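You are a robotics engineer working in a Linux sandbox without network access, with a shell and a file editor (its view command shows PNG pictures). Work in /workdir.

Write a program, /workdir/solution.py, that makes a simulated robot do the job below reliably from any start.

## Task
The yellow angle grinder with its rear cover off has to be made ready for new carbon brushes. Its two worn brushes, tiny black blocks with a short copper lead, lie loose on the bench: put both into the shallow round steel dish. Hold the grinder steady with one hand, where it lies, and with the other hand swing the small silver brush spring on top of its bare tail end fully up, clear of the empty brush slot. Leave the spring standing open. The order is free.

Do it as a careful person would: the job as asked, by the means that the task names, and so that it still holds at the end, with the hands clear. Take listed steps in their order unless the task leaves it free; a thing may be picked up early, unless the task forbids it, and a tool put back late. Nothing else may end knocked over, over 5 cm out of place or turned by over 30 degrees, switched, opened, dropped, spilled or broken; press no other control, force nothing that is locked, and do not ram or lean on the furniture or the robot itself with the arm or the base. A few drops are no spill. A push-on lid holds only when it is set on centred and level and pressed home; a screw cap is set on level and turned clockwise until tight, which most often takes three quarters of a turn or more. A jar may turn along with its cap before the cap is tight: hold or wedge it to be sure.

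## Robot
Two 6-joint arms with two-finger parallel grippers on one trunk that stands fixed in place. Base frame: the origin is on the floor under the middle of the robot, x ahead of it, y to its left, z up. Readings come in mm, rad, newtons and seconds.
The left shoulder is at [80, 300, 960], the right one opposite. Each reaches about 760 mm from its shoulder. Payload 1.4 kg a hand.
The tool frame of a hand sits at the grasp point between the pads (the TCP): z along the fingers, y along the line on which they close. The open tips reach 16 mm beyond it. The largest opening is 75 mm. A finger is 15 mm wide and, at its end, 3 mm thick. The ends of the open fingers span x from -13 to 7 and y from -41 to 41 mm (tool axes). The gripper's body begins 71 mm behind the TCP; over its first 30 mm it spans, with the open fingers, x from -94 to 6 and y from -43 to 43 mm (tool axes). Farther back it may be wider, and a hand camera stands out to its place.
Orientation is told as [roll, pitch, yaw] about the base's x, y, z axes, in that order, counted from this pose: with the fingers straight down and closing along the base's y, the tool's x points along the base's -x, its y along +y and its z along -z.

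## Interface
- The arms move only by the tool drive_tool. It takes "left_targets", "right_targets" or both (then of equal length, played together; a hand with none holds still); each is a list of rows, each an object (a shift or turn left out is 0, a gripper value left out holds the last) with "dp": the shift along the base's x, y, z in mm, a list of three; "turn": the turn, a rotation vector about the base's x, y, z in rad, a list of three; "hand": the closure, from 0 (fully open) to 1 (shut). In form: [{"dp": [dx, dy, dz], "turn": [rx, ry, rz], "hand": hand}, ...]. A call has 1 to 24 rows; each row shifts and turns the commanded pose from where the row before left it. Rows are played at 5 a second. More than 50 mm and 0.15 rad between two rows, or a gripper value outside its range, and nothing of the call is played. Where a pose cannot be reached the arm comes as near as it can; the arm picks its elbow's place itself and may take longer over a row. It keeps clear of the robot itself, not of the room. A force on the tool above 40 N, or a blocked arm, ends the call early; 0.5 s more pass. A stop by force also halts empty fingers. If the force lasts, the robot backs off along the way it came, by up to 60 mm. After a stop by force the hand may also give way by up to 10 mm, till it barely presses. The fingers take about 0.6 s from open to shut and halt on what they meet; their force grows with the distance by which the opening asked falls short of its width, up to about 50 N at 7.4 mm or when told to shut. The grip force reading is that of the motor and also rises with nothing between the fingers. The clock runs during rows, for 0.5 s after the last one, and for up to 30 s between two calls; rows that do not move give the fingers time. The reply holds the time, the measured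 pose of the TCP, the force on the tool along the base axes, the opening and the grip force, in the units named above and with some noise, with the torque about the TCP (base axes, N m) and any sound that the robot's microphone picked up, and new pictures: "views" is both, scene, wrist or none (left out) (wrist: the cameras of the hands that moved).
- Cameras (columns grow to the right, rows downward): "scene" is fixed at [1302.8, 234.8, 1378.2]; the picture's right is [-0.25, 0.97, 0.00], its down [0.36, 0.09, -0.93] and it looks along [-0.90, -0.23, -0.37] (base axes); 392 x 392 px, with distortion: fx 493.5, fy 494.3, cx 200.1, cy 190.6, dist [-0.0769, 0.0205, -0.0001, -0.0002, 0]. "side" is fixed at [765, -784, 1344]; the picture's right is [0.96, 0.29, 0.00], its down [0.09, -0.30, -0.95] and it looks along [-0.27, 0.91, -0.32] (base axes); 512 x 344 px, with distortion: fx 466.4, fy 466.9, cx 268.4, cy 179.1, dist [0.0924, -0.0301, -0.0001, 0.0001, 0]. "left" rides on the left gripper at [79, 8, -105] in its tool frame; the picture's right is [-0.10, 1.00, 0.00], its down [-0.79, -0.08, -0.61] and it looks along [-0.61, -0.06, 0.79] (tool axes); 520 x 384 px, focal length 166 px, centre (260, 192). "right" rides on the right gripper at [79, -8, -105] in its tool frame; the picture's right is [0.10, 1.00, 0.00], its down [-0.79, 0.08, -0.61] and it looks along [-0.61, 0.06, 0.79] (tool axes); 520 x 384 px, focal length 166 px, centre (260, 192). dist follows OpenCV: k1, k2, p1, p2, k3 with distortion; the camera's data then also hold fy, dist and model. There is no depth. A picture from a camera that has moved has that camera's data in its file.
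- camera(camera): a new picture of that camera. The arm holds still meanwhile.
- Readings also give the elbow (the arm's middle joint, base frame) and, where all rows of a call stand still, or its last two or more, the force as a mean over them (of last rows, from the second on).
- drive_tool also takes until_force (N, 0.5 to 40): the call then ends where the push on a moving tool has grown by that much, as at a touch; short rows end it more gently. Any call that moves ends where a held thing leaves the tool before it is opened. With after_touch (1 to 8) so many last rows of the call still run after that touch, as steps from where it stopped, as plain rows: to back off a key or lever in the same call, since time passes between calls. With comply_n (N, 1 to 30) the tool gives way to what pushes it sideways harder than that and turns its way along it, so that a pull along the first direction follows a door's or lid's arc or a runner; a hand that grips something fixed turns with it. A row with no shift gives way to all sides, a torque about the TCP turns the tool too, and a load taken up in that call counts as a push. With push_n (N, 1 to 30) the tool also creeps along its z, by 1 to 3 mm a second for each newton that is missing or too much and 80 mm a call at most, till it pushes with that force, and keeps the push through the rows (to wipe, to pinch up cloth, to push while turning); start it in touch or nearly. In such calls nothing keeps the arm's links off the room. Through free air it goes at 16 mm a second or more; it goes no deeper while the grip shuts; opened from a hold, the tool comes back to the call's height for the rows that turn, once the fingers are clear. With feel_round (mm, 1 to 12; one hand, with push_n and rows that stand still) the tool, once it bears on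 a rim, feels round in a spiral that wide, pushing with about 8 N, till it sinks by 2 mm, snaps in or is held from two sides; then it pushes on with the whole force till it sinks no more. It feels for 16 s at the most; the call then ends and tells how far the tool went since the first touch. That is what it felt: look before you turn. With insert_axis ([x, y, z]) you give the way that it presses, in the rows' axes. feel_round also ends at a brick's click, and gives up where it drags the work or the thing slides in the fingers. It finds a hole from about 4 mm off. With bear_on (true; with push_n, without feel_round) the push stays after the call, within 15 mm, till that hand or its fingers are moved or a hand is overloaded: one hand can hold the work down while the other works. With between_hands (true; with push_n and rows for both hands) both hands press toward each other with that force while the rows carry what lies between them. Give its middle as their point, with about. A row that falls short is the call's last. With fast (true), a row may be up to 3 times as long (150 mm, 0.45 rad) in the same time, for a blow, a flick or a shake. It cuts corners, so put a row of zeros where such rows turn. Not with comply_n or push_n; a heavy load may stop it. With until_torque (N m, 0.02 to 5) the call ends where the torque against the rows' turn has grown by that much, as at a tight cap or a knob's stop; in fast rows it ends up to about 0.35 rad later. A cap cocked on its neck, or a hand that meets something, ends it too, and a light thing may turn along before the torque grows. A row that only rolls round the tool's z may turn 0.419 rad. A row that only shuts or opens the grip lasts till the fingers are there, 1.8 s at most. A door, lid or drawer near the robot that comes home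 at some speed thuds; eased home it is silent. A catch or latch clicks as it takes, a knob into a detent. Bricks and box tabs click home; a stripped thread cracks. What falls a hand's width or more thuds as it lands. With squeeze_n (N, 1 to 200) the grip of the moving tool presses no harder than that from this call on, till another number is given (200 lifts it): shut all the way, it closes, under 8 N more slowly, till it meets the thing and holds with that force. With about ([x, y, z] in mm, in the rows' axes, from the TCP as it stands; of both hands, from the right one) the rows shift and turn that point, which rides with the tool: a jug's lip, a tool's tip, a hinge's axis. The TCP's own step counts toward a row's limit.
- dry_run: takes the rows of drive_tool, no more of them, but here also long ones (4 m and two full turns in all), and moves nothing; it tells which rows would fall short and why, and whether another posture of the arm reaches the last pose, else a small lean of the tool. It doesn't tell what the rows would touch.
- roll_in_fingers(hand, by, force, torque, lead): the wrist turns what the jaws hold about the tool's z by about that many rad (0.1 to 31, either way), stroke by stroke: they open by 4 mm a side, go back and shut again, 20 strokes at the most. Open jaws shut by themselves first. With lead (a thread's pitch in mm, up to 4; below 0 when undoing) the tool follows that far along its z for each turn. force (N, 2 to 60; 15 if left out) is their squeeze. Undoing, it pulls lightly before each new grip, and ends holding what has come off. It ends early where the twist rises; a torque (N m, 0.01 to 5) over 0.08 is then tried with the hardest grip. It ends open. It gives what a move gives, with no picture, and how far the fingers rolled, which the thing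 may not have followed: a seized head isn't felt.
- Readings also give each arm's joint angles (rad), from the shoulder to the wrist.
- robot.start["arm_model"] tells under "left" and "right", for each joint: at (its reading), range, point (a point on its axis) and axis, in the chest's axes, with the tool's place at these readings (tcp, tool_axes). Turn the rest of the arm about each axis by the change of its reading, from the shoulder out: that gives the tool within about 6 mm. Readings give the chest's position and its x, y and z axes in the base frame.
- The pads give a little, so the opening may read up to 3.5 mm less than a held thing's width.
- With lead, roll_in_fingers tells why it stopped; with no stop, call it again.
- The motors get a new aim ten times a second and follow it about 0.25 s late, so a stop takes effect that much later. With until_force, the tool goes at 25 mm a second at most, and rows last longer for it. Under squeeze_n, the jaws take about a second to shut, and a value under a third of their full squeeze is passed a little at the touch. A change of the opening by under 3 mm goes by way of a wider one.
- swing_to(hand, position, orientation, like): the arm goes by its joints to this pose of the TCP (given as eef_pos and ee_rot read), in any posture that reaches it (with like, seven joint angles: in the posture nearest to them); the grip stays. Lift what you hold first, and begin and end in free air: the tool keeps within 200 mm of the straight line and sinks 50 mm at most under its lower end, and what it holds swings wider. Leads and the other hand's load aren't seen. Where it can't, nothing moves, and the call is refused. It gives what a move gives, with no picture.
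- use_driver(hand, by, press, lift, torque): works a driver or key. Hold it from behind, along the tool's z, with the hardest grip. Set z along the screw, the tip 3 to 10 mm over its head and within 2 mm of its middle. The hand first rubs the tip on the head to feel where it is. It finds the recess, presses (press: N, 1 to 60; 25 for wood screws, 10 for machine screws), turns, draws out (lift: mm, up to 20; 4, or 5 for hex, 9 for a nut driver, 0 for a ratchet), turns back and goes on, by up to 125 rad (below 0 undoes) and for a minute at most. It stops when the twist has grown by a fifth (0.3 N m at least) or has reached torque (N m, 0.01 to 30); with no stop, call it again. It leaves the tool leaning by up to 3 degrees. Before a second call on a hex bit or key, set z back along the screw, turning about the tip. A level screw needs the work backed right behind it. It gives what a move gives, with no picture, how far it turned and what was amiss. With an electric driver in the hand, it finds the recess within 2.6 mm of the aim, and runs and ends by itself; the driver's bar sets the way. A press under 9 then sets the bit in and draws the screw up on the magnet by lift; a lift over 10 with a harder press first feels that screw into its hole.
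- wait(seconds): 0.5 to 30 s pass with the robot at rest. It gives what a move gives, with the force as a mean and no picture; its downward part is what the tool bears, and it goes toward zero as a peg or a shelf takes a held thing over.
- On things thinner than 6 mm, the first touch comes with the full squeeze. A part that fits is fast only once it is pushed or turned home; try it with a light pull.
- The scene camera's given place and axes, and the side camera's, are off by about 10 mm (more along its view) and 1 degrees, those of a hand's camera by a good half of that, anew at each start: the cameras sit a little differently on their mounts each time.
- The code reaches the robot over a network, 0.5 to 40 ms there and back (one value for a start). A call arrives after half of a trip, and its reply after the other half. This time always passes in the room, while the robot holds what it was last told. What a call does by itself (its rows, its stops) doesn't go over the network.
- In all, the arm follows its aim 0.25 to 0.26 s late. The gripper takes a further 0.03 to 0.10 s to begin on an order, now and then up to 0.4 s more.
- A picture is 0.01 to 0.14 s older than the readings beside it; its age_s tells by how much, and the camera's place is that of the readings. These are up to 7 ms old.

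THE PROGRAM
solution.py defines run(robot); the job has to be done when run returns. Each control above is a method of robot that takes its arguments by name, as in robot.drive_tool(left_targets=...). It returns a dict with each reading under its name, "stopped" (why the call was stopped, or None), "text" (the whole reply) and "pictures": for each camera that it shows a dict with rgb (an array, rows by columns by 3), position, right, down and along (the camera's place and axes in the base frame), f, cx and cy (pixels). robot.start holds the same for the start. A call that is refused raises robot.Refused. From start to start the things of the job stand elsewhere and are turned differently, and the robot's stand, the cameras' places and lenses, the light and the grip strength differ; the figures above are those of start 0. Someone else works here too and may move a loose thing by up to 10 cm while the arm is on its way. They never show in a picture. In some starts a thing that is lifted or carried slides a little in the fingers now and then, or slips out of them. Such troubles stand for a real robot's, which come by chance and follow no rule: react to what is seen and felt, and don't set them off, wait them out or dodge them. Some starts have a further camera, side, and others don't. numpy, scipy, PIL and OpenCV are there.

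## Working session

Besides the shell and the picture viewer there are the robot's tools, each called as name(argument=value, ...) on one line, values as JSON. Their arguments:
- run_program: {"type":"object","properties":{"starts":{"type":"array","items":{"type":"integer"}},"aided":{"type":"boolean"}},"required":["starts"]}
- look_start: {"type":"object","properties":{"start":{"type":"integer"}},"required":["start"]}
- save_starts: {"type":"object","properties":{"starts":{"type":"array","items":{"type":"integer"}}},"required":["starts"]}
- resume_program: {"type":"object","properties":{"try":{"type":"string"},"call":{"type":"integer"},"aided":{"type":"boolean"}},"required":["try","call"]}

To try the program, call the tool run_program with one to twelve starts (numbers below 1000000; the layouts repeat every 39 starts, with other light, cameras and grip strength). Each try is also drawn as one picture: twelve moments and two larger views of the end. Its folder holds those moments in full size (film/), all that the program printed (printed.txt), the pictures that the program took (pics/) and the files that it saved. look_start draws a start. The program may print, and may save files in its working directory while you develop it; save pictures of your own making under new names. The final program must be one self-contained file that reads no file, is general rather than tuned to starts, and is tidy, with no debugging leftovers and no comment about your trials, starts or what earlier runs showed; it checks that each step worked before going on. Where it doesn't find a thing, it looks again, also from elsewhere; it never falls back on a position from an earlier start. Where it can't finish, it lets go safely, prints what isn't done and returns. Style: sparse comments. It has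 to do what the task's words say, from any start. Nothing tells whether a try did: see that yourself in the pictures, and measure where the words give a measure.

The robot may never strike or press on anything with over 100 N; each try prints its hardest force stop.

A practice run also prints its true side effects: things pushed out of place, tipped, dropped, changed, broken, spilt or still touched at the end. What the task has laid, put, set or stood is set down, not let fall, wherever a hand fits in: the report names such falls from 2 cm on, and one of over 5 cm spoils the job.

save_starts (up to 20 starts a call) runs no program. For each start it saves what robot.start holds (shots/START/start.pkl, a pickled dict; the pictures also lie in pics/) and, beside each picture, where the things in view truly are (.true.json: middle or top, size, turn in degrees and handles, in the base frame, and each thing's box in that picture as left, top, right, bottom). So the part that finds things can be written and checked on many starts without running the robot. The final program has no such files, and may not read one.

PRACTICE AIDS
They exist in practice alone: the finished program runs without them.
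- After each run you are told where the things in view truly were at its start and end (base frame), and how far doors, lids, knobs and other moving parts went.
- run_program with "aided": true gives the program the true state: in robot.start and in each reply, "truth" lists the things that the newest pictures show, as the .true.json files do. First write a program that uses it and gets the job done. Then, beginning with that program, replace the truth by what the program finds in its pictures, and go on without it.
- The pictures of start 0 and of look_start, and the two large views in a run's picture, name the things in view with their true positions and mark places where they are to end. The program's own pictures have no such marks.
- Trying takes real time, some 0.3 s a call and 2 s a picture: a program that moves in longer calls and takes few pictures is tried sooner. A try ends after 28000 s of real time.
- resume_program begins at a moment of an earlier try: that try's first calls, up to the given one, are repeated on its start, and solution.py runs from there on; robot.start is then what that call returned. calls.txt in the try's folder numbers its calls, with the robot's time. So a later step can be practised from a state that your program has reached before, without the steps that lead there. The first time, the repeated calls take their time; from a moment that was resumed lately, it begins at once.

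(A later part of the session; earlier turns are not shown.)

```bash
cd /workdir; sed -n 292,352p src/a_core.py; cat src/c_find.py
```

```text
        depth = np.maximum(local[..., 2:], 1e-3)
        return local[..., :2] / depth * self.f + self.centre

    def rays(self, pixels):
        plane = (pixels - self.centre) / self.f
        return unit(np.concatenate([plane, np.ones_like(plane[..., :1])], -1) @ self.rotation.T)

    def sample(self, points, image=None):
        """Values of the picture at these points, and whether each point is in sight."""
        pixels = self.project(points).astype(np.float32)
        flat = pixels.reshape(-1, 2)
        padded = np.pad(flat, ((0, -len(flat) % 1024), (0, 0))).reshape(-1, 1024, 2)
        image = self.rgb if image is None else image
        values = cv2.remap(image, padded, None, cv2.INTER_LINEAR, borderMode=cv2.BORDER_REPLICATE)
        seen = cv2.remap(self.free, padded, None, cv2.INTER_LINEAR).ravel()[:len(flat)] == 255
        values = values.reshape((-1,) + image.shape[2:])[:len(flat)]
        return values.reshape(pixels.shape[:-1] + image.shape[2:]), seen.reshape(pixels.shape[:-1])

    def on_plane(self, image, area, height):
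        """The picture as it falls on a level area (rows along x), and where that area is in sight."""
        (x, y), step = area.corner, area.step
        to_room = np.array([[0, step, x], [step, 0, y], [0, 0, height]]) - np.outer(self.position, UP)
        lens = np.array([[self.f, 0, self.centre[0]], [0, self.f, self.centre[1]], [0, 0, 1]])
        warp = lens @ self.rotation.T @ to_room
        values, free = (cv2.warpPerspective(i, warp, area.shape[::-1], flags=cv2.INTER_LINEAR | cv2.WARP_INVERSE_MAP)
                        for i in (image, self.free))
        rows, columns = np.ogrid[:area.shape[0], :area.shape[1]]
        return values, (free == 255) & (warp[2, 0] * columns + warp[2, 1] * rows + warp[2, 2] > 15)


class Area:
    """A grid of cells over the bench."""

    def __init__(self, low, high, step):
        self.corner, self.step = np.array(low[:2], float), step
        self.shape = tuple(int(n) + 1 for n in (np.array(high[:2]) - self.corner) / step)
        self.xy = self.corner + step * np.moveaxis(np.indices(self.shape), 0, -1)

    def distance(self, point):
        return np.hypot(self.xy[..., 0] - point[0], self.xy[..., 1] - point[1])

    def blur(self, image, size):
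        return cv2.GaussianBlur(np.asarray(image, np.float32), (0, 0), size / self.step)


class Survey:
    """Bundle adjustment of features, camera poses and the arms' calibration."""

    PLAY = np.radians([0.07, 0.04, 0.04, 0.06, 0.1, 0.1])
    SPREAD = np.r_[np.radians([1.5, 0.7, 0.7, 3, 2, 2]), np.radians([1e-3, 0.4, 0.3, 0.4, 0.2, 0.1]),
                   5, 5, 5, np.radians([0.6, 0.6, 0.2])]

    def __init__(self, arms):
        self.arms = arms
        self.sift = cv2.SIFT_create(1500, contrastThreshold=0.012, edgeThreshold=8, enable_precise_upscale=True)
        self.mean = np.zeros(18 * len(arms))
        self.information = np.diag(np.tile(self.SPREAD, len(arms)) ** -2.0)
        self.learnt = self.information
        self.restart()

    def restart(self):
# ------------------------------------------------------------ finding things

def climb(score, best, steps, rounds=8, tries=150):
    """Maximise a score, which takes many guesses at once, by ever smaller random steps."""
    rng = np.random.default_rng(0)
    for k in range(rounds):
        guesses = np.vstack([best, best + rng.normal(size=(tries, len(best))) * steps * 0.65 ** k])
        scores = score(guesses)
        best = guesses[scores.argmax()]
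    return best, scores.max()


def peaks(image, area, spacing, count):
    """The cells of the highest local maxima."""
    cells = np.argwhere(image == ndimage.maximum_filter(image, int(spacing / area.step) | 1))
    return [tuple(c) for c in cells[np.argsort(-image[tuple(cells.T)])[:count]]]


def blend(views, image, area, height, prior=0.1, treat=lambda plane: plane):
    """The mean of the views' images on a level plane; near and steep views count most."""
    total, weights = 0, prior
    for view in views:
        plane, seen = view.on_plane(image(view), area, height)
        drop = max(view.position[2] - height, 1)
        distance = np.hypot(area.distance(view.position), drop)
        weight = cv2.erode(seen.astype(np.uint8), np.ones((5, 5))) * drop / distance * (200 / distance) ** 2
        total, weights = total + treat(plane) * weight, weights + weight
    return total / weights


def find_dish(views, area, bench):
    """The middle of the dish's rim, and the share of the rim that shows as an edge."""
    def edges(plane):
        across, along = np.gradient(area.blur(plane, 1.5), area.step)
        slope = across + 1j * along
        return slope ** 2 / (area.blur(np.abs(slope) ** 2, 3) + 1e-4)

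    reach = (DISH_RADIUS + 6) // area.step * area.step
    offset = Area([-reach] * 2, [reach] * 2, area.step).xy @ [1, 1j]
    ring = np.exp(-(np.abs(offset) - DISH_RADIUS) ** 2 / 8)
    ring = ring * np.exp(-2j * np.angle(offset)) / ring.sum()
    best = (None, 0)
    for height in bench + DISH_HEIGHT + np.arange(-4, 5, 2):
        score = signal.fftconvolve(blend(views, lambda v: v.light, area, height, treat=edges), ring, "same").real
        if score.max() > best[1]:
            best = np.r_[area.xy.reshape(-1, 2)[score.argmax()], height], score.max()
    return best


def grinder_axes(yaw):
    return Rotation.from_euler("ZX", np.stack([yaw, np.full_like(yaw, GRINDER_TILT)], -1)).as_matrix()


def on_grinder(pose, points):
    """Points of the grinder's own frame in the room, for one or many poses (x, y, z, yaw)."""
    return np.asarray(points) @ np.swapaxes(grinder_axes(pose[..., 3]), -1, -2) + pose[..., None, :3]


def body_score(views, poses, gap):
    """How well the yellow in the pictures ends at the outline that the grinder's body would have."""
    y, inner, outer = BODY_SECTIONS.T
    middles = on_grinder(poses, np.outer(np.r_[y, BODY_END], [0, 1, 0]) + GRINDER_AXIS)
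    axis, total, weights = grinder_axes(poses[:, 3])[:, None, :, 1], 0, 1.0
    for view in views:
        side = np.cross(axis, view.position - middles)
        distance, side = np.linalg.norm(side, axis=-1, keepdims=True), unit(side)
        facing, pairs = np.cross(side, axis), []
        for radius, end in ((inner - gap, -gap), (outer + gap, gap)):
            cosine = np.minimum(radius[:, None] / distance[:, :-1], 1)
            near = middles[:, :-1] + radius[:, None] * cosine * facing[:, :-1]
            wide = radius[:, None] * np.sqrt(1 - cosine ** 2) * side[:, :-1]
            flange = middles[:, -1:] + end * axis + 35 * facing[:, -1:] + np.c_[[-15, -5, 5, 15]] * side[:, -1:]
            pairs.append(np.hstack([near + wide, near - wide, flange]))
        yellow, seen = view.sample(np.array(pairs), view.yellow)
        weight = seen.all(0) * (200 / np.linalg.norm(pairs[0] - view.position, axis=-1)) ** 2
        total, weights = total + weight * (yellow[0] - yellow[1]), weights + weight
    return (total / weights).mean(1)


def find_grinder(views, area, bench):
    """The pose of the grinder by its yellow body, and how well it fits."""
    yellow = area.blur(blend(views, lambda v: v.yellow, area, bench + 55), 15)
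    fits = []
    for cell in peaks(yellow, area, 80, 4):
        along, yaw = grid([20, 50, 80, 110], np.arange(-np.pi, np.pi, 0.2)).T
        guesses = np.c_[np.r_[area.xy[cell], bench + POST_HEIGHT] - along[:, None] * heading(yaw + np.pi / 2), yaw]
        for guess in guesses[np.argsort(-body_score(views, guesses, 14))[:4]]:
            fits.append(climb(lambda poses: body_score(views, poses, 10), guess, [12, 12, 0, 0.12], 4, 60))
    pose = max(fits, key=lambda fit: fit[1])[0]
    return climb(lambda poses: body_score(views, poses, 2.5), pose, [4, 4, 2, 0.04])


def tail_score(views, poses, patches):
    """How well the red in the pictures correlates with that of patches on the tail."""
    points = [grid(np.arange(x0, x1, 1.2), np.arange(y0, y1, 1.2), [z], [red]) for x0, x1, y0, y1, z, red in patches]
    points, expected = np.hsplit(np.vstack(points), [3])
    total = 0
    for view in views:
        red, seen = view.sample(on_grinder(poses, points), np.sqrt(view.rgb[..., 0], dtype=np.float32))
        count = seen.sum(1, keepdims=True) + 1e-6
        a, b = (seen * (v - (v * seen).sum(1, keepdims=True) / count) for v in (red, expected.T))
        total = total + (a * b).sum(1) / np.sqrt((a * a).sum(1) * (b * b).sum(1) + 1e-6) * seen.mean(1)
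    return total / len(views)


def fit_tail(views, pose, doubt=5.0):
    """The grinder's pose from close pictures of its brush holder, and how well the holder fits."""
    pose = climb(lambda poses: tail_score(views, poses, TAIL_PATCHES), pose, [doubt, doubt, 2, 0], 5, 400)[0]
    return climb(lambda poses: tail_score(views, poses, HOLDER_PATCHES), pose, [0.8, 0.8, 0.8, 0], 6)


def spring_angle(views, pose):
    """How far the spring stands open, by the silver line of its arm, and how clearly that line shows."""
    angles = np.radians(np.arange(-6.0, 87))
    out, across = heading(SPRING_SHUT + angles)[:, None], heading(SPRING_SHUT + angles + np.pi / 2)[:, None]
    line, total = out * np.c_[np.arange(4.5, SPRING_LENGTH, 0.7)] + SPRING_LEVEL * UP, 0
    for view in views:
        own = climb(lambda poses: tail_score([view], poses, HOLDER_PATCHES), pose, [0.7, 0.7, 0, 0], 5, 60)[0]
        (middle, *beside), seen = view.sample(on_grinder(own, np.array([line + k * across for k in (0, -1.6, 1.6)])),
                                              np.log(view.rgb[..., 2] + np.float32(25)))
        total = total + (seen.all(0) * (middle - np.max(beside, 0))).mean(1)
    return angles[total.argmax()], total.max() / len(views)


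def spots(image, area, size, reach, rank):
    """How far the image stands out from a ring round each cell, of which the highest rank - 1 places may be taken."""
    image = area.blur(image, size)
    shifts = np.round(reach * heading(np.arange(12) * np.pi / 6)[:, :2] / area.step)
    ring = np.sort([ndimage.shift(image, shift, order=0, mode="nearest") for shift in shifts], 0)
    return image - ring[-rank].clip(0)


def find_brushes(views, area, bench, count=8):
    """Places where a brass terminal shows beside a carbon block, as (score, terminal), the best first."""
    heights = bench + np.arange(2, 17, 1.5)
    brass = np.array([spots(blend(views, lambda v: v.contrast["brass"], area, h, 0.2), area, 1, 8, 1) for h in heights])
    carbon = spots(blend(views, lambda v: v.contrast["carbon"], area, bench + 2.5, 0.2), area, 1.5, 11, 2)
    alone = (1.1 - 1.5 * area.blur(blend(views, lambda v: v.yellow, area, bench + 10), 12)).clip(0.2, 1)
    found = []
    for cell in peaks(brass.max(0), area, 18, 8 * count):
        column, block = brass[(...,) + cell], carbon[area.distance(area.xy[cell]) < 14].max()
        score = np.sqrt(max(column.max(), 0) * max(block, 0)) * alone[cell]
        found.append((score, np.r_[area.xy[cell], heights[column.argmax()]]))
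    return sorted(found, key=lambda f: -f[0])[:count]


def placed(poses, points):
    """Points of a thing in the room, for one or many poses (x, y, z, yaw, pitch, roll)."""
    return points @ np.swapaxes(Rotation.from_euler("ZYX", poses[..., 3:]).as_matrix(), -1, -2) + poses[..., None, :3]


def brush_score(views, poses, form):
    """How well the pictures show a brush of this form at the poses."""
    def shown(points, image):
        values, seen = map(np.array, zip(*(view.sample(placed(poses, points), image(view)) for view in views)))
        return np.where(seen, values, np.nan)

    middle, half_size, lead = map(np.array, form)
    block = np.nan_to_num(np.fmin.reduce(shown(box(middle, half_size - 0.5, 1.7), lambda v: v.foreign)) - 0.75).mean(1)
    terminal = shown(box(0, TERMINAL_HALF_SIZE - 0.4, 1.3), lambda v: v.contrast["brass"] + 0.5 * v.foreign)
    copper = shown(polyline(lead), lambda v: v.contrast["copper"])
    return (block * (0.6 + half_size.prod() / 70) + np.nan_to_num(terminal).mean((0, 2))
            + 2.5 * np.nan_to_num(copper).mean((0, 2)))


def carve(views, points):
    """How surely each point is solid: in no picture does the bench show behind it."""
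    foreign, seen = map(np.array, zip(*(view.sample(points, view.foreign) for view in views)))
    return np.where(seen, foreign, 1).min(0) * (seen.sum(0) >= 2)


class Brush:
    """A brush as fitted to close pictures, how much the thing is like one, and the solid points of things near it."""

    def __init__(self, views, place, bench):
        self.brass, terminal = find_brushes(views, Area(place - 30, place + 30, 0.5), bench, 3)[0]
        points = box(np.r_[terminal[:2], bench + 10], [25, 25, 8.75], 1.25)
        solid = carve(views, points)
        near = (solid > 0.6) & (np.linalg.norm(points - terminal, axis=1) < 3.5)
        self._fit(views, points[near].mean(0) if near.sum() > 8 else terminal, bench)
        distance, raised = cKDTree(self.points).query(points)[0], points[:, 2] > self.floor + 2.5
        self.others = points[(solid > 0.95) & (distance > 3.5) & raised]

        # Other things have brass tabs too, but on a bulky body and with no copper lead.
        shell = raised & (np.abs(distance - 5) < 1.5) & (np.linalg.norm(points - self.grips[1], axis=1) < 12)
        bulk = (solid[shell] > 0.6).sum() / max(shell.sum(), 1)
        lead = points[np.abs(np.linalg.norm(points - self.terminal, axis=1) - 4.7) < 2.3]
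        copper = np.sort([np.multiply(*view.sample(lead, view.contrast["copper"])) for view in views], 0)[-2].max()
        block = carve(views, box(self.grips[1], [1.5] * 3, 1.5)).mean()
        self.likeness = self.brass * np.clip(min(block / 0.7, (0.25 + min(copper, 0.25) - bulk) / 0.1), 0, 1) ** 2
        print("[%.2f bulk %.2f copper %.2f block %.2f]" % (self.brass, bulk, copper, block), end=" ")  #dbg

    def _fit(self, views, terminal, bench):
        angles = np.arange(24) * np.pi / 12
        rests = np.vstack([grid(angles, angles, [0]), grid(angles, [0], [-np.pi / 2, np.pi / 2])])
        fits = []
        for form in BRUSH_FORMS:
            middle, half_size, lead = form
            outline = np.vstack([box(0, TERMINAL_HALF_SIZE, 4), box(middle, half_size, 3),
                                 polyline(lead) + [0, 0.8, 0], polyline(lead) - [0, 0.8, 0]])
            poses = np.c_[np.tile(terminal, (len(rests), 1)), rests]
            afloat = np.abs(placed(poses, outline)[..., 2].min(1) - bench)
            poses = poses[afloat <= max(7, afloat.min())]
            for pose in poses[np.argsort(0.17 * (poses[:, 4] != 0) - brush_score(views, poses, form))[:3]]:
                pose, fit = climb(lambda p: brush_score(views, p, form), pose, [0.7, 0.7, 0.7, 0.1, 0, 0], 5, 60)
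                fits.append((fit - 0.17 * (pose[4] != 0), pose, form, outline))
        _, self.pose, self.form, outline = max(fits, key=lambda fit: fit[0])
        self.terminal, self.points = self.pose[:3], placed(self.pose, outline)
        self.grips = placed(self.pose, np.array([[0, 0, 0], self.form[0]]))
        self.floor = (2 * self.points[:, 2].min() + bench) / 3

    def sight(self, view):
        """How far from its place the brush shows, across the line of sight, and how clearly."""
        along = unit(self.terminal - view.position)
        side = unit(np.cross(along, view.rotation[:, 1]))
        across = np.c_[[side, np.cross(along, side)], np.zeros((2, 3))]

        def score(shifts):
            return brush_score([view], self.pose + shifts @ across, self.form)

        shifts = grid(np.arange(-6, 6.1), np.arange(-6, 6.1))
        shift, fit = climb(score, shifts[score(shifts).argmax()], 0.5, 4, 40)
        return shift @ across[:, :3], fit


def count_terminals(views, dish, bench):
    """The number of brass terminals that show in the dish."""
    points = grid(np.arange(-66.0, 67), np.arange(-66.0, 67), np.arange(1, 20, 1.5))
    points = points[np.hypot(*points.T[:2]) < 66] + [*dish[:2], bench + DISH_FLOOR]
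    blurs = [1.1 * view.f / np.linalg.norm(view.position - dish) for view in views]
    brass = np.array([np.multiply(*view.sample(points, cv2.GaussianBlur(view.contrast["brass on steel"], (0, 0), blur)))
                      for view, blur in zip(views, blurs)])
    for count in range(2):
        score = (brass.mean(0) + np.sort(brass, 0)[-2]) / 2
        print("%.2f" % score.max(), (points[score.argmax()] - dish).round(), end=" ")  #dbg
        if score.max() < 0.18:
            return count
        best = points[score.argmax()]
        for values, view in zip(brass, views):
            values[np.linalg.norm(np.cross(points - best, unit(best - view.position)), axis=1) < 7] = 0
    return 2
```

```bash
cd /workdir; cat src/d_rig.py src/e_map.py src/h_run.py
```

```text
# ------------------------------------------------------------ moving the arms

class Rig:
    """Moves the arms in the calibrated frame and takes their pictures."""

    EASE = np.array([1, 0.2, 1, 1.5, 1, 0]) ** 2
    TRAIL = np.radians([[-0.2, -0.65, -0.45, -0.15, -0.4, -0.3], [0.15, 0.7, 0, 0.45, 0.25, 0.3]])
    SLACK = np.radians([0.15, 0, 0.05, 0.15, 0.15, 0])

    def __init__(self, robot):
        self.robot = robot
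        self.arms = self.right, self.left = Arm(robot.start, "right"), Arm(robot.start, "left")
        self.survey = Survey(self.arms)
        self.reply, self.room = robot.start, None
        self.rng = np.random.default_rng(0)

    def other(self, arm):
        return self.left if arm is self.right else self.right

    def take_arm(self, cost):
        """The arm with the least cost, once the other one is out of its way."""
        arm = min(self.arms, key=cost)
        self.park(self.other(arm))
        return arm

    def park(self, arm):
        for _ in range(3):
            if np.array_equal(arm.aim, arm.home) or self.travel(arm, arm.home):
                return
        raise Failure("the %s arm is blocked" % arm.name)

    def drive(self, arm, aims, opening=None, rest=1, **options):
        """Play a path of motor angles; return whether it ran to its end."""
        poses = [arm.forward(q)[:2] for q in [arm.aim, *aims]]
        rows = [{"dp": (b[0] - a[0]).tolist(), "turn": turn_vector(b[1] @ a[1].T).tolist()}
                for a, b in zip(poses, poses[1:])]
        rows += [{"dp": [0, 0, 0]} for _ in range(rest)]
        if opening is not None:
            rows[0]["hand"] = float(np.clip(1 - opening / MAX_OPENING, 0, 1))
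        for k in range(0, len(rows), 24):
            self.reply = self.robot.drive_tool(**{arm.name + "_targets": rows[k:k + 24]}, **options)
            self.right.read(self.reply)
            self.left.read(self.reply)
            if self.reply["stopped"] or "out of reach" in self.reply["text"]:
                arm.aim = arm.q.copy()
                return False
        if len(aims):
            arm.aim = np.array(aims[-1])
        return True

    def sweep(self, arm, *stations, step=35.0, **options):
        """Go through these motor angles along straight lines in joint space, in rows of at most that step."""
        aims = [arm.aim]
        for q in stations:
            for n in range(1, 400):
                leg = np.linspace(aims[-1], q, n + 1)
                poses = [arm.forward(a)[:2] for a in leg]
                if all(np.linalg.norm(b[0] - a[0]) < step and np.linalg.norm(turn_vector(b[1] @ a[1].T)) < 0.13
                       for a, b in zip(poses, poses[1:])):
                    break
            aims.extend(leg[1:])
        return self.drive(arm, aims[1:], **options)

    def clearances(self, arm, position, rotation, opening):
        """For each tool pose and each sphere of the hand and forearm, its gap to the things and to the bench."""
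        def spheres(of, at, axes, width):
            hand = hand_spheres(of, width)
            wrist = at + axes @ of.wrist_in_tool
            forearm = wrist[..., None, :] + np.c_[[50, 110]] * unit(of.points[1] + 60 * UP - wrist)[..., None, :]
            centres = at[..., None, :] + hand[:, :3] @ np.swapaxes(axes, -1, -2)
            return np.concatenate([centres, forearm], -2), np.r_[hand[:, 3], 36, 36]

        centres, radii = spheres(arm, position, rotation, opening)
        partner = self.other(arm)
        gaps = self.room.gaps(centres)
        for centre, radius in zip(*spheres(partner, *partner.pose(), partner.opening)):
            if radius > 8:
                gaps = np.minimum(gaps, np.linalg.norm(centres - centre, axis=-1) - radius - 5)
        return gaps - radii, centres[..., 2] - self.room.bench - radii

    def clearance(self, arm, position, rotation, opening=MAX_OPENING):
        return np.minimum(*self.clearances(arm, position, rotation, opening)).min(-1)

    def travel(self, arm, q, opening=None):
        """Go to these motor angles, up and over whatever is in the way."""
        def gap(a, b):
            poses = [arm.pose(x) for x in np.linspace(a, b, 2 + int(np.abs(a - b).max() / 0.04))]
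            return self.clearance(arm, *map(np.array, zip(*poses)), max(arm.opening, opening or 0)).min()

        def lowest(a, b):
            for angle in np.arange(0, 0.6, 0.02):
                if gap(arm.raised(a, angle), arm.raised(b, angle)) > TRAVEL_GAP:
                    return arm.raised(a, angle), arm.raised(b, angle)
            raise Failure("there is no free way for the %s arm" % arm.name)

        start, end = lowest(lowest(arm.aim, arm.aim)[0], lowest(q, q)[0])
        return ((np.array_equal(start, arm.aim) or self.sweep(arm, start, step=16, rest=0))
                and self.sweep(arm, end, opening=opening, rest=2 * np.array_equal(end, q))
                and (np.array_equal(end, q) or self.sweep(arm, q, step=12, rest=2)))

    def glide(self, arm, position, rotation, step=8.0, onward=False, **options):
        """Go to a nearby pose along a straight line, leading each joint by what its friction takes.

        Onward from another glide, the joints that keep their direction keep the lead that they have shown to need.
        """
        start, axes = arm.pose()
        shares = np.linspace(0, 1, 2 + int(np.linalg.norm(position - start) / step))[1:]
        swing = turn_vector(rotation @ axes.T)
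        aims, margins = zip(*(arm.inverse(start + s * (position - start), turn(s * swing) @ axes) for s in shares))
        change = aims[-1] - arm.q
        way = np.sign(change) * (np.abs(change) > np.radians(0.2))
        keep = (way == 0) | onward & (way == arm.way)
        lead = np.where(keep, arm.aim - arm.q, np.where(way > 0, self.TRAIL[1], self.TRAIL[0]))
        arm.way = np.where(way == 0, arm.way, way)
        return min(margins) > -0.03 and self.sweep(arm, *(aims + lead), **{"rest": 2, **options})

    def nudge(self, arm, shift, point, **options):
        """Shift a point of the tool a little, sparing the joints that stick most."""
        position, rotation, points, axes = arm.forward(arm.true_angles(arm.q))
        jacobian = np.cross(axes, position + rotation @ point - points).T
        change = 0.7 * self.EASE * (jacobian.T @ np.linalg.solve(jacobian * self.EASE @ jacobian.T + 300 * np.eye(3), shift))
        way = np.sign(change) * (np.abs(change) > np.radians(0.08))
        slack = np.clip(self.SLACK - way * (arm.aim - arm.q), 0, np.radians(0.3))
        return self.sweep(arm, arm.aim + change + way * slack, step=6, **options)

    def settle(self, arm, target, point, tolerance=1.0):
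        """Bring a point of the tool onto a nearby target; return how far off it stays."""
        sizes = [np.inf] * 4
        for _ in range(20):
            error = target - arm.locate(point)
            sizes.append(np.linalg.norm(error))
            stuck = min(sizes[-4:]) > max(4, sizes[-5] - 1)
            if sizes[-1] < tolerance * max(1, len(sizes) / 12) or stuck or not self.nudge(arm, error * min(1, 8 / sizes[-1]), point):
                break
        return np.linalg.norm(target - arm.locate(point))

    def look(self, arm):
        view = View(arm, self.robot.camera(camera=arm.name)["pictures"][arm.name])
        self.survey.add(view)
        return view

    def angles(self, arm, point, count):
        """A wide choice of the tool's azimuth, lean and roll for work at this point."""
        return self.rng.uniform([-1.1, 0, -2.2], [1.1, 1.5, 2.2], (count, 3)) + [arm.azimuth(point), 0, 0]

    def strain(self, arm, position, rotation, opening, allowance, comfort):
        """A cost that grows near the arm's limits and near obstacles; the fingers may come closer by the allowance."""
        q, margin = arm.inverse(position, rotation)
        cost, k = BARRED * (2 - 10 * margin), margin > -0.05
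        things, bench = self.clearances(arm, position[k], rotation[k], opening)
        things[:, :FINGER_SPHERES] += allowance
        gap = np.minimum(things.min(1), bench[:, FINGER_SPHERES:].min(1))
        beyond = np.maximum(-10 * margin[k], -gap / 20)
        cost[k] = (1.5 * (0.9 - q[k, 2]).clip(0) ** 2 + 0.3 * (1 - margin[k] / 0.1).clip(0)
                   + 2 * (1 - gap / comfort).clip(0) ** 2 + BARRED * (beyond > 0) * (1 + beyond))
        return cost

    def vantage(self, arm, target, directions, distances, extent, steepness, bias):
        """Motor angles for a close, open view of the target from a direction unlike the given ones."""
        n, rng = 12000, self.rng
        elevation = np.arcsin(rng.uniform(np.sin(steepness), 1, n))[:, None]
        direction = heading(rng.uniform(-np.pi, np.pi, n)) * np.cos(elevation) + UP * np.sin(elevation)
        distance = rng.uniform(*distances, n)
        rotation = attitude(*self.angles(arm, target, n).T)
        place, lens = arm.lens()
        position = target + direction * distance[:, None] - rotation @ place
        q, margin = arm.inverse(position, rotation)
        local = -np.einsum("ni,nij->nj", direction, rotation @ lens)
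        depth = np.maximum(local[:, 2], 0.01)
        pixels = local[:, :2] / depth[:, None] * arm.focal + arm.centre
        room_in_picture = ndimage.distance_transform_edt(np.pad(arm.free_mask(arm.opening), 1))
        room_in_picture = ndimage.map_coordinates(room_in_picture, pixels.T[::-1] + 1, order=0)
        good = np.nonzero((margin > 0.04) & (room_in_picture > extent * arm.focal / distance / depth ** 1.5))[0]
        good = good[self.clearance(arm, position[good], rotation[good], arm.opening) > 24]
        good = good[self.room.in_sight(target, target + direction[good])]
        if not len(good):
            return None, None
        novelty = np.min([np.linalg.norm(direction - d, axis=1) for d in directions] + [np.full(n, 0.65)], 0)
        cost = np.log(distance * depth ** 0.5) - 2.5 * novelty + 0.08 * np.abs(q - arm.q).max(1) - direction @ bias
        best = good[cost[good].argmin()]
        return arm.inverse(position[best], rotation[best])[0], direction[best]

    def inspect(self, arm, target, count, distances, extent, steepness=0.6, bias=(0, 0, 0)):
        """Take pictures of the target from several sides."""
        views, directions = [], []
        for _ in range(count):
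            q, direction = self.vantage(arm, target, directions, distances, extent, steepness, bias)
            if q is not None and self.travel(arm, q):
                views.append(self.look(arm))
                directions.append(direction)
        self.survey.solve()
        return views
# ----------------------------------------------------------- mapping the room

def raise_hands(rig):
    """Bring both hands up from in front of the bench."""
    for arm in rig.arms:
        x, y, z = arm.position
        for place, lean in (([x, y, 980], 0.1), ([x, y, 1030], 0.3), ([x + 30, y, 1120], 0.8)):
            if place[2] > z and not rig.sweep(arm, arm.inverse(np.array(place), attitude(0, lean))[0], rest=0):
                raise Failure("the %s arm is blocked" % arm.name)


def look_round(rig, further):
    for arm, side in ((rig.left, -1), (rig.right, 1)):
        for bearing, reach, height, swing, lean, roll in LOOKS:
            place = np.r_[arm.points[0][:2], height] + reach * heading(side * (bearing + further))
            q, margin = arm.inverse(place, attitude(side * (bearing + further + swing), lean, side * roll))
            if margin > 0 and rig.sweep(arm, q, rest=2):
                rig.look(arm)
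                arm.home = q


def measure_bench(survey):
    """Calibrate the arms and return the height of the bench."""
    corners = (350, -450), (850, 450)
    survey.solve(12, 10)
    for arm in survey.arms:
        survey.sight_fingers(arm)
    survey.solve(2)
    height = fit_bench(survey.views, Area(*corners, 3), np.arange(840.0, 1000, 4))[0]
    height, slope = fit_bench(survey.views, Area(*corners, 2), height + np.arange(-14, 15, 2))
    survey.level(slope)
    survey.solve()
    return fit_bench(survey.views, Area(*corners, 2), height + np.arange(-14, 15, 2))[0]


def map_room(rig):
    raise_hands(rig)
    views = rig.survey.views
    for further in (0, -0.25, 0.15):
        look_round(rig, further)
        try:
            bench = measure_bench(rig.survey)
        except Failure:
            continue
        dish, dish_fit = find_dish(views, Area(*WORKSPACE, 2), bench)
        grinder, grinder_fit = find_grinder(views, Area(*WORKSPACE, 5), bench)
        print("map", bench, dish, dish_fit, grinder, grinder_fit)  #dbg
        if dish_fit > 0.35 and grinder_fit > 0.3:
            rig.room = Room(views, bench, dish, grinder)
            return
    raise Failure("the dish and the grinder are not both to be seen")
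# ------------------------------------------------------------------- the job

def withdraw(rig):
    for arm in rig.arms:
        rig.park(arm)


def run(robot):
    rig = Rig(robot)
    MARK("start", rig)  #dbg
    for step, undone in ((map_room, "the brushes and the spring are untouched"),
                         (stow_brushes, "the brushes are not both in the dish"),
                         (open_spring, "the spring does not stand fully open"),
                         (withdraw, "the hands are not both back at rest")):
        try:
            step(rig)
        except (Failure, robot.Refused) as reason:
            print("Not done: %s (%s)." % (undone, reason))
            if rig.room is None:
                return
        MARK(step.__name__)  #dbg
```

```bash
cd /workdir; cat src/f_brush.py
```

```text
# --------------------------------------------------------------- the brushes

def hover_point(target, rotation):
    return target - 45 * rotation[..., 2] + 4 * UP


def pinch_risk(brush, position, rotation, opening):
    """Roughly the chance that a pinch fails, for many tool poses and openings."""
    def in_tool(points):
        x, y, z = np.moveaxis((points - position[:, None]) @ rotation, -1, 0)
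        slanted = np.interp(z, [-20, 0, 13, TIP_END], [33, 13, 7, TIP_HALF_WIDTH])
        return np.min([TIP_END - z, 6.7 - x, 0.9 * (x + slanted)], 0), np.abs(y), z

    half, tilt = opening[:, None] / 2, np.abs(rotation[:, 2, 1:2])
    # The terminal or the block has to lie well between the pads; a tilted hand gets at nothing that is low.
    depth, aside, _ = in_tool(brush.grips)
    low = np.interp(brush.grips[:, 2] - brush.floor, [2.5, 9], [1.6, 0.05])
    risk = (0.11 * np.logaddexp(0, 2 - depth) + 0.003 * aside ** 2 + low * tilt ** 2).min(1)

    depth, aside, z = in_tool(brush.points)
    struck = (np.min([aside - half, half + 4 - aside, depth], 0) / 4 + 0.75).clip(0, 1)
    risk += 0.035 * (struck ** 2 * (TIP_END + 1 - z).clip(0, 6)).max(1)
    # A finger that closes onto a far end of the brush first tips it over.
    risk += 0.001 * ((depth / 5 + 1).clip(0, 1) * (aside - 5).clip(0) ** 2).max(1)

    depth, aside, _ = in_tool(brush.others[::2])
    risk += 0.25 * np.log1p(((np.minimum(depth, half + 4 - aside) / 2 + 0.75).clip(0, 1).sum(1) / 15) ** 2)

    corners = np.abs(rotation[:, 2, 0]) * TIP_HALF_WIDTH + tilt[:, 0] * (opening / 2 + FINGERTIP_THICKNESS)
    lowest = position[:, 2] + rotation[:, 2, 2] * (TIP_END - 0.5) - corners - brush.floor
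    return risk + 0.02 * np.logaddexp(0, -lowest) ** 3


def plan_pinch(rig, arm, brush):
    """Where the pinch point goes, the tool's axes, and the opening to approach with."""
    def unpack(plans):
        return plans[:, :3], attitude(*plans[:, 3:6].T), plans[:, 6].clip(*PINCH_OPENINGS)

    def cost(plans):
        target, rotation, opening = unpack(plans)
        position = target - rotation @ PINCH_POINT
        hover = hover_point(position, rotation)
        strain = np.maximum(*(rig.strain(arm, p, rotation, PINCH_OPENINGS[1], 18, 16) for p in (position, hover)))
        hidden = ~rig.room.in_sight(brush.terminal, hover + rotation @ arm.lens()[0])
        return pinch_risk(brush, position, rotation, opening) + 0.1 * strain + 0.3 * hidden

    count, rng = 100000, rig.rng
    plans = np.c_[brush.grips[rng.integers(0, 2, count)] + rng.normal(0, 2, (count, 3)),
                  rig.angles(arm, brush.terminal, count), rng.uniform(*PINCH_OPENINGS, count)]
    target, rotation, _ = unpack(plans)
    position = target - rotation @ PINCH_POINT
    spheres = hand_spheres(arm, 0)[FINGER_SPHERES:]
    gap = (position[:, 2:] + rotation[:, 2] @ spheres[:, :3].T - spheres[:, 3]).min(1) - brush.floor
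    plans = plans[np.argsort(-np.min([arm.inverse(position, rotation)[1], gap / 200, np.full(count, 0.05)], 0), kind="stable")[:6000]]
    for k in range(9):
        costs = cost(plans)
        best = plans[np.argsort(costs)[:max(80 - 10 * k, 10)]]
        steps = np.array([1.5, 1.5, 1.5, 0.12, 0.08, 0.15, 2.5]) * 0.75 ** k
        plans = np.vstack([best, best[np.arange(1200) % len(best)] + rng.normal(size=(1200, 7)) * steps])
    if costs.min() > 0.1 * BARRED:
        raise Failure("a brush is out of reach")
    target, rotation, opening = (part[0] for part in unpack(best))
    position = target - rotation @ PINCH_POINT  #dbg
    print("pinch cost %.2f lean %.2f tilt %.2f open %.0f bend %.2f" % (costs.min(), best[0, 4], rotation[2, 1], opening, arm.inverse(position, rotation)[0][2]),  #dbg
          "gap %.1f" % np.minimum(*rig.clearances(arm, position, rotation, 15))[FINGER_SPHERES:].min(), (brush.terminal - target) @ rotation, "others", len(brush.others))  #dbg
    return target, rotation, opening


def pick_brush(rig, arm, brush):
    """Pinch the brush and lift it; return the pose of the pinch, or None if nothing is held."""
    planned, rotation, opening = plan_pinch(rig, arm, brush)
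    back, offset = -rotation[:, 2], rotation @ PINCH_POINT
    hover = hover_point(planned, rotation)
    # A stretched arm jitters when it is corrected, so it advances in strokes that never turn back.
    stretched = back[2] < 0.54

    def advance(point, tolerance, onward=stretched):
        if not rig.glide(arm, point - offset, rotation, step=3, onward=onward):
            return np.inf
        return rig.settle(arm, point, PINCH_POINT, tolerance)

    if not rig.travel(arm, arm.inverse(hover - offset, rotation)[0], opening=opening):
        return None
    shift, clarity = brush.sight(rig.look(arm))
    print("sight", shift, "%.2f" % clarity, end=" ")  #dbg
    target, held = planned + shift * (clarity > 0.7), False
    if advance(target + 28 * back, 5, False) < 8:
        if clarity < 0.7:
            shift, clarity = brush.sight(rig.look(arm))
            print(shift, "%.2f" % clarity, end=" ")  #dbg
            target = planned + shift
        if clarity > 0.7 and advance(target + 12 * back, 4 if stretched else 1.5) < 5:
            shift, clarity = brush.sight(rig.look(arm))
            print(shift, "%.2f" % clarity, (arm.locate(PINCH_POINT) - target - 12 * back) @ rotation, end=" ")  #dbg
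            if clarity > 0.7:
                target += 0.7 * (planned + shift - target)
            if advance(target, 2 if stretched else 1.2) < 2.7:
                print((arm.locate(PINCH_POINT) - target) @ rotation, end=" ")  #dbg
                for squeeze in (5, 15):
                    rig.drive(arm, [], opening=0, rest=6, squeeze_n=squeeze)
                print("shut", arm.opening, end=" ")  #dbg
                held = holds_brush(arm)
                if not held:
                    rig.drive(arm, [], opening=opening, rest=4)
    rig.glide(arm, target + 20 * back + 22 * UP - offset, rotation, step=5)
    print("lifted", arm.opening)  #dbg
    return (target, rotation) if held and holds_brush(arm) else None


def holds_brush(arm):
    return 1.2 < arm.opening < RELEASE_OPENING + 3


def plan_release(rig, arm, taken):
    """A place just over the dish's floor, apart from the taken ones, and tool axes that reach it."""
    room, count = rig.room, 60000
    radius, bearing, extra = rig.rng.uniform([0, 0, -25], [40, 2 * np.pi, 25], (count, 3)).T
    target = np.r_[room.dish[:2], room.bench] + radius[:, None] * heading(bearing) + np.outer(RELEASE_HEIGHT + extra.clip(0), UP)
    rotation = attitude(*rig.angles(arm, room.dish, count).T)
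    cost = rig.strain(arm, target - rotation @ PINCH_POINT, rotation, RELEASE_OPENING, 0, 10)
    cost += 0.2 * (radius / 36) ** 2 + (extra.clip(0) / 12) ** 2 + 0.03 * np.linalg.norm(rotation - arm.pose()[1], axis=(1, 2)) ** 2
    for offset in taken:
        cost += (1 - np.linalg.norm((target - room.dish - offset)[:, :2], axis=1) / 35).clip(0) ** 2 * 3
    if cost.min() > BARRED:
        raise Failure("the dish is out of reach")
    k = cost.argmin()
    position = target - rotation @ PINCH_POINT  #dbg
    print("release cost %.2f lean %.2f tilt %.2f bend %.2f" % (cost[k], np.arccos(-rotation[k, 2, 2]), rotation[k, 2, 1], arm.inverse(position[k], rotation[k])[0][2]),  #dbg
          "gap %.1f" % rig.clearances(arm, position[k], rotation[k], RELEASE_OPENING)[0].min(), target[k] - room.dish+[0,0,room.dish[2]-room.bench])  #dbg
    return target[k], rotation[k]


def track_dish(room, views, doubt, reach=130):
    """Follow the dish if it shows farther from its place than these pictures can err; return whether it shows."""
    dish, fit = find_dish(views, Area(room.dish - reach, room.dish + reach, 2), room.bench)
    print("dish", dish - room.dish if fit > 0.3 else "", "%.2f" % fit, end=" ")  #dbg
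    if fit > 0.35 and np.hypot(*(dish - room.dish)[:2]) > doubt:
        room.dish = dish
    return fit > 0.3


def inspect_dish(rig, arm):
    room = rig.room
    for distances, extent, reach in (((120, 300), 60, 130), ((200, 380), 120, 200), ((200, 380), 120, 400)):
        views = rig.inspect(arm, np.r_[room.dish[:2], room.bench + DISH_FLOOR], 3, distances, extent, steepness=0.8)
        if len(views) > 1 and track_dish(room, views, 3, reach):
            return views
    raise Failure("the dish is not to be seen")


def set_down(rig, arm, target, rotation):
    """Lower the pinched brush from above onto the target and let go of it."""
    position = target - rotation @ PINCH_POINT
    above = arm.raised(arm.inverse(position, rotation)[0], 0.1)
    rig.glide(arm, position + 8 * UP, rotation)
    rig.glide(arm, position, rotation, step=4)
    rig.settle(arm, target, PINCH_POINT, 2.5)
    print("down", arm.locate(PINCH_POINT) - target, arm.opening)  #dbg
    rig.drive(arm, [], opening=max(RELEASE_OPENING, arm.opening + 5), rest=4)
    rig.glide(arm, position + 15 * UP, rotation, step=5, opening=RELEASE_OPENING + 9)
    rig.sweep(arm, above, step=10)


def carry_to_dish(rig, arm, taken):
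    """Set the pinched brush down in the dish; return False if it is lost on the way."""
    room = rig.room
    for doubt in (8, 12, 16, 20):
        dish = room.dish
        target, rotation = plan_release(rig, arm, taken)
        arrived = rig.travel(arm, arm.raised(arm.inverse(target - rotation @ PINCH_POINT, rotation)[0], 0.1))
        if not holds_brush(arm):
            return False
        if arrived and track_dish(room, [rig.look(arm)], doubt) and room.dish is dish:
            set_down(rig, arm, target, rotation)
            taken.append(target - dish)
            return True
        inspect_dish(rig, arm)
    raise Failure("the hand does not get over the dish")


class Search:
    """Leads to brushes on the bench: spots to look at closely, and regions to look over for such spots."""

    def __init__(self, rig):
        self.rig, self.leads, self.refuted, self.looks = rig, [], [], 0
        (x0, y0), (x1, y1) = WORKSPACE
        for arm, corners in ((rig.right, ((x0, y0), (x1, 100))), (rig.left, ((x0, -100), (x1, y1)))):
            self.add_spots([view for view in rig.survey.views if view.arm is arm], Area(*corners, 1.25))
        for place in grid(np.arange(x0 + 120, x1 - 100, 170), np.arange(y0 + 120, y1, 170), [rig.room.bench]):
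            if rig.room.on_bench(place):
                self.leads.append((0.2 - np.linalg.norm(place - rig.room.dish) / 8000, place, True))

    def add_spots(self, views, area):
        room = self.rig.room
        for score, terminal in find_brushes(views, area, room.bench, 10):
            score *= 1 if room.on_bench(terminal) else 0.4
            score *= 1 if room.gaps(np.r_[terminal[:2], room.bench + 12][None])[0] > 4 else 0.6
            score *= 0.5 ** sum(np.linalg.norm(terminal - places, axis=1).min() < 15 for places in self.refuted)
            known = [k for k, (_, place, wide) in enumerate(self.leads) if not wide and np.linalg.norm(terminal - place) < 15]
            if known:
                score = max(score, self.leads.pop(known[0])[0])
            if score > 0.15 and np.hypot(*(terminal - room.dish)[:2]) > DISH_RADIUS - 10:
                self.leads.append((score, terminal, False))

    def follow(self, place, wide):
        """Look here before anywhere else."""
        self.leads.append((1, np.r_[place[:2], self.rig.room.bench], wide))

    def next_brush(self):
        """The arm to use, and the brush."""
        rig, room = self.rig, self.rig.room
        while self.leads and self.looks < 40:
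            self.looks += 1
            self.leads.sort(key=lambda lead: lead[0])
            promise, place, wide = self.leads.pop()
            arm = rig.take_arm(lambda a: max(a.reach(place), a.reach(room.dish) - 45))
            views = rig.inspect(arm, place, *((4, (150, 320), 100, 0.8) if wide else (3, (80, 260), 30)))
            print("\nlead %.2f" % promise, place.round(), wide, arm.name, len(views), end=" ")  #dbg
            if len(views) < 2:
                continue
            track_dish(room, views, 18)
            if wide:
                self.add_spots(views, Area(place - 170, place + 170, 1))
                continue
            brush = Brush(views, place, room.bench)
            if brush.brass > 0.16 and 0.08 < brush.likeness < 0.34:
                views += rig.inspect(arm, brush.terminal, 2, (80, 260), 30)
                brush = Brush(views, place, room.bench)
            print("close %.2f" % brush.likeness, brush.terminal - place, "wu"[brush.form[1][2] > 3], np.degrees(brush.pose[3:]).round())  #dbg
            KEEP(views, place, brush.likeness, brush.terminal)  #dbg
            if brush.likeness > 0.22:
                if np.hypot(*(brush.terminal - place)[:2]) > 12:
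                    self.leads.append((promise / 2, place, False))
                return arm, brush
            self.refuted.append((place, brush.terminal))
            if promise == 1 or promise > 0.27 and brush.brass < 0.2:
                self.leads.append((0.26, place, True))
        raise Failure("no further brush is to be seen")


def stow_brushes(rig):
    search, taken, carried, stowed = Search(rig), [], 0, 0
    for _ in range(14):
        arm, brush = search.next_brush()
        pinch = pick_brush(rig, arm, brush)
        if pinch is None:
            search.follow(brush.terminal, False)
            continue
        carried += 1
        try:
            carry_to_dish(rig, arm, taken)
        finally:
            if holds_brush(arm) and rig.travel(arm, arm.raised(arm.inverse(pinch[0] - pinch[1] @ PINCH_POINT, pinch[1])[0], 0.1)):
                set_down(rig, arm, *pinch)
        last = arm.locate(PINCH_POINT)
        for _ in range(2):
            count = count_terminals(inspect_dish(rig, arm), rig.room.dish, rig.room.bench)
            if count > stowed:
                break
        else:
            search.follow(last, True)
        stowed = min(count, carried)
        if stowed >= 2:
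            return
    raise Failure("a brush cannot be picked up")
```

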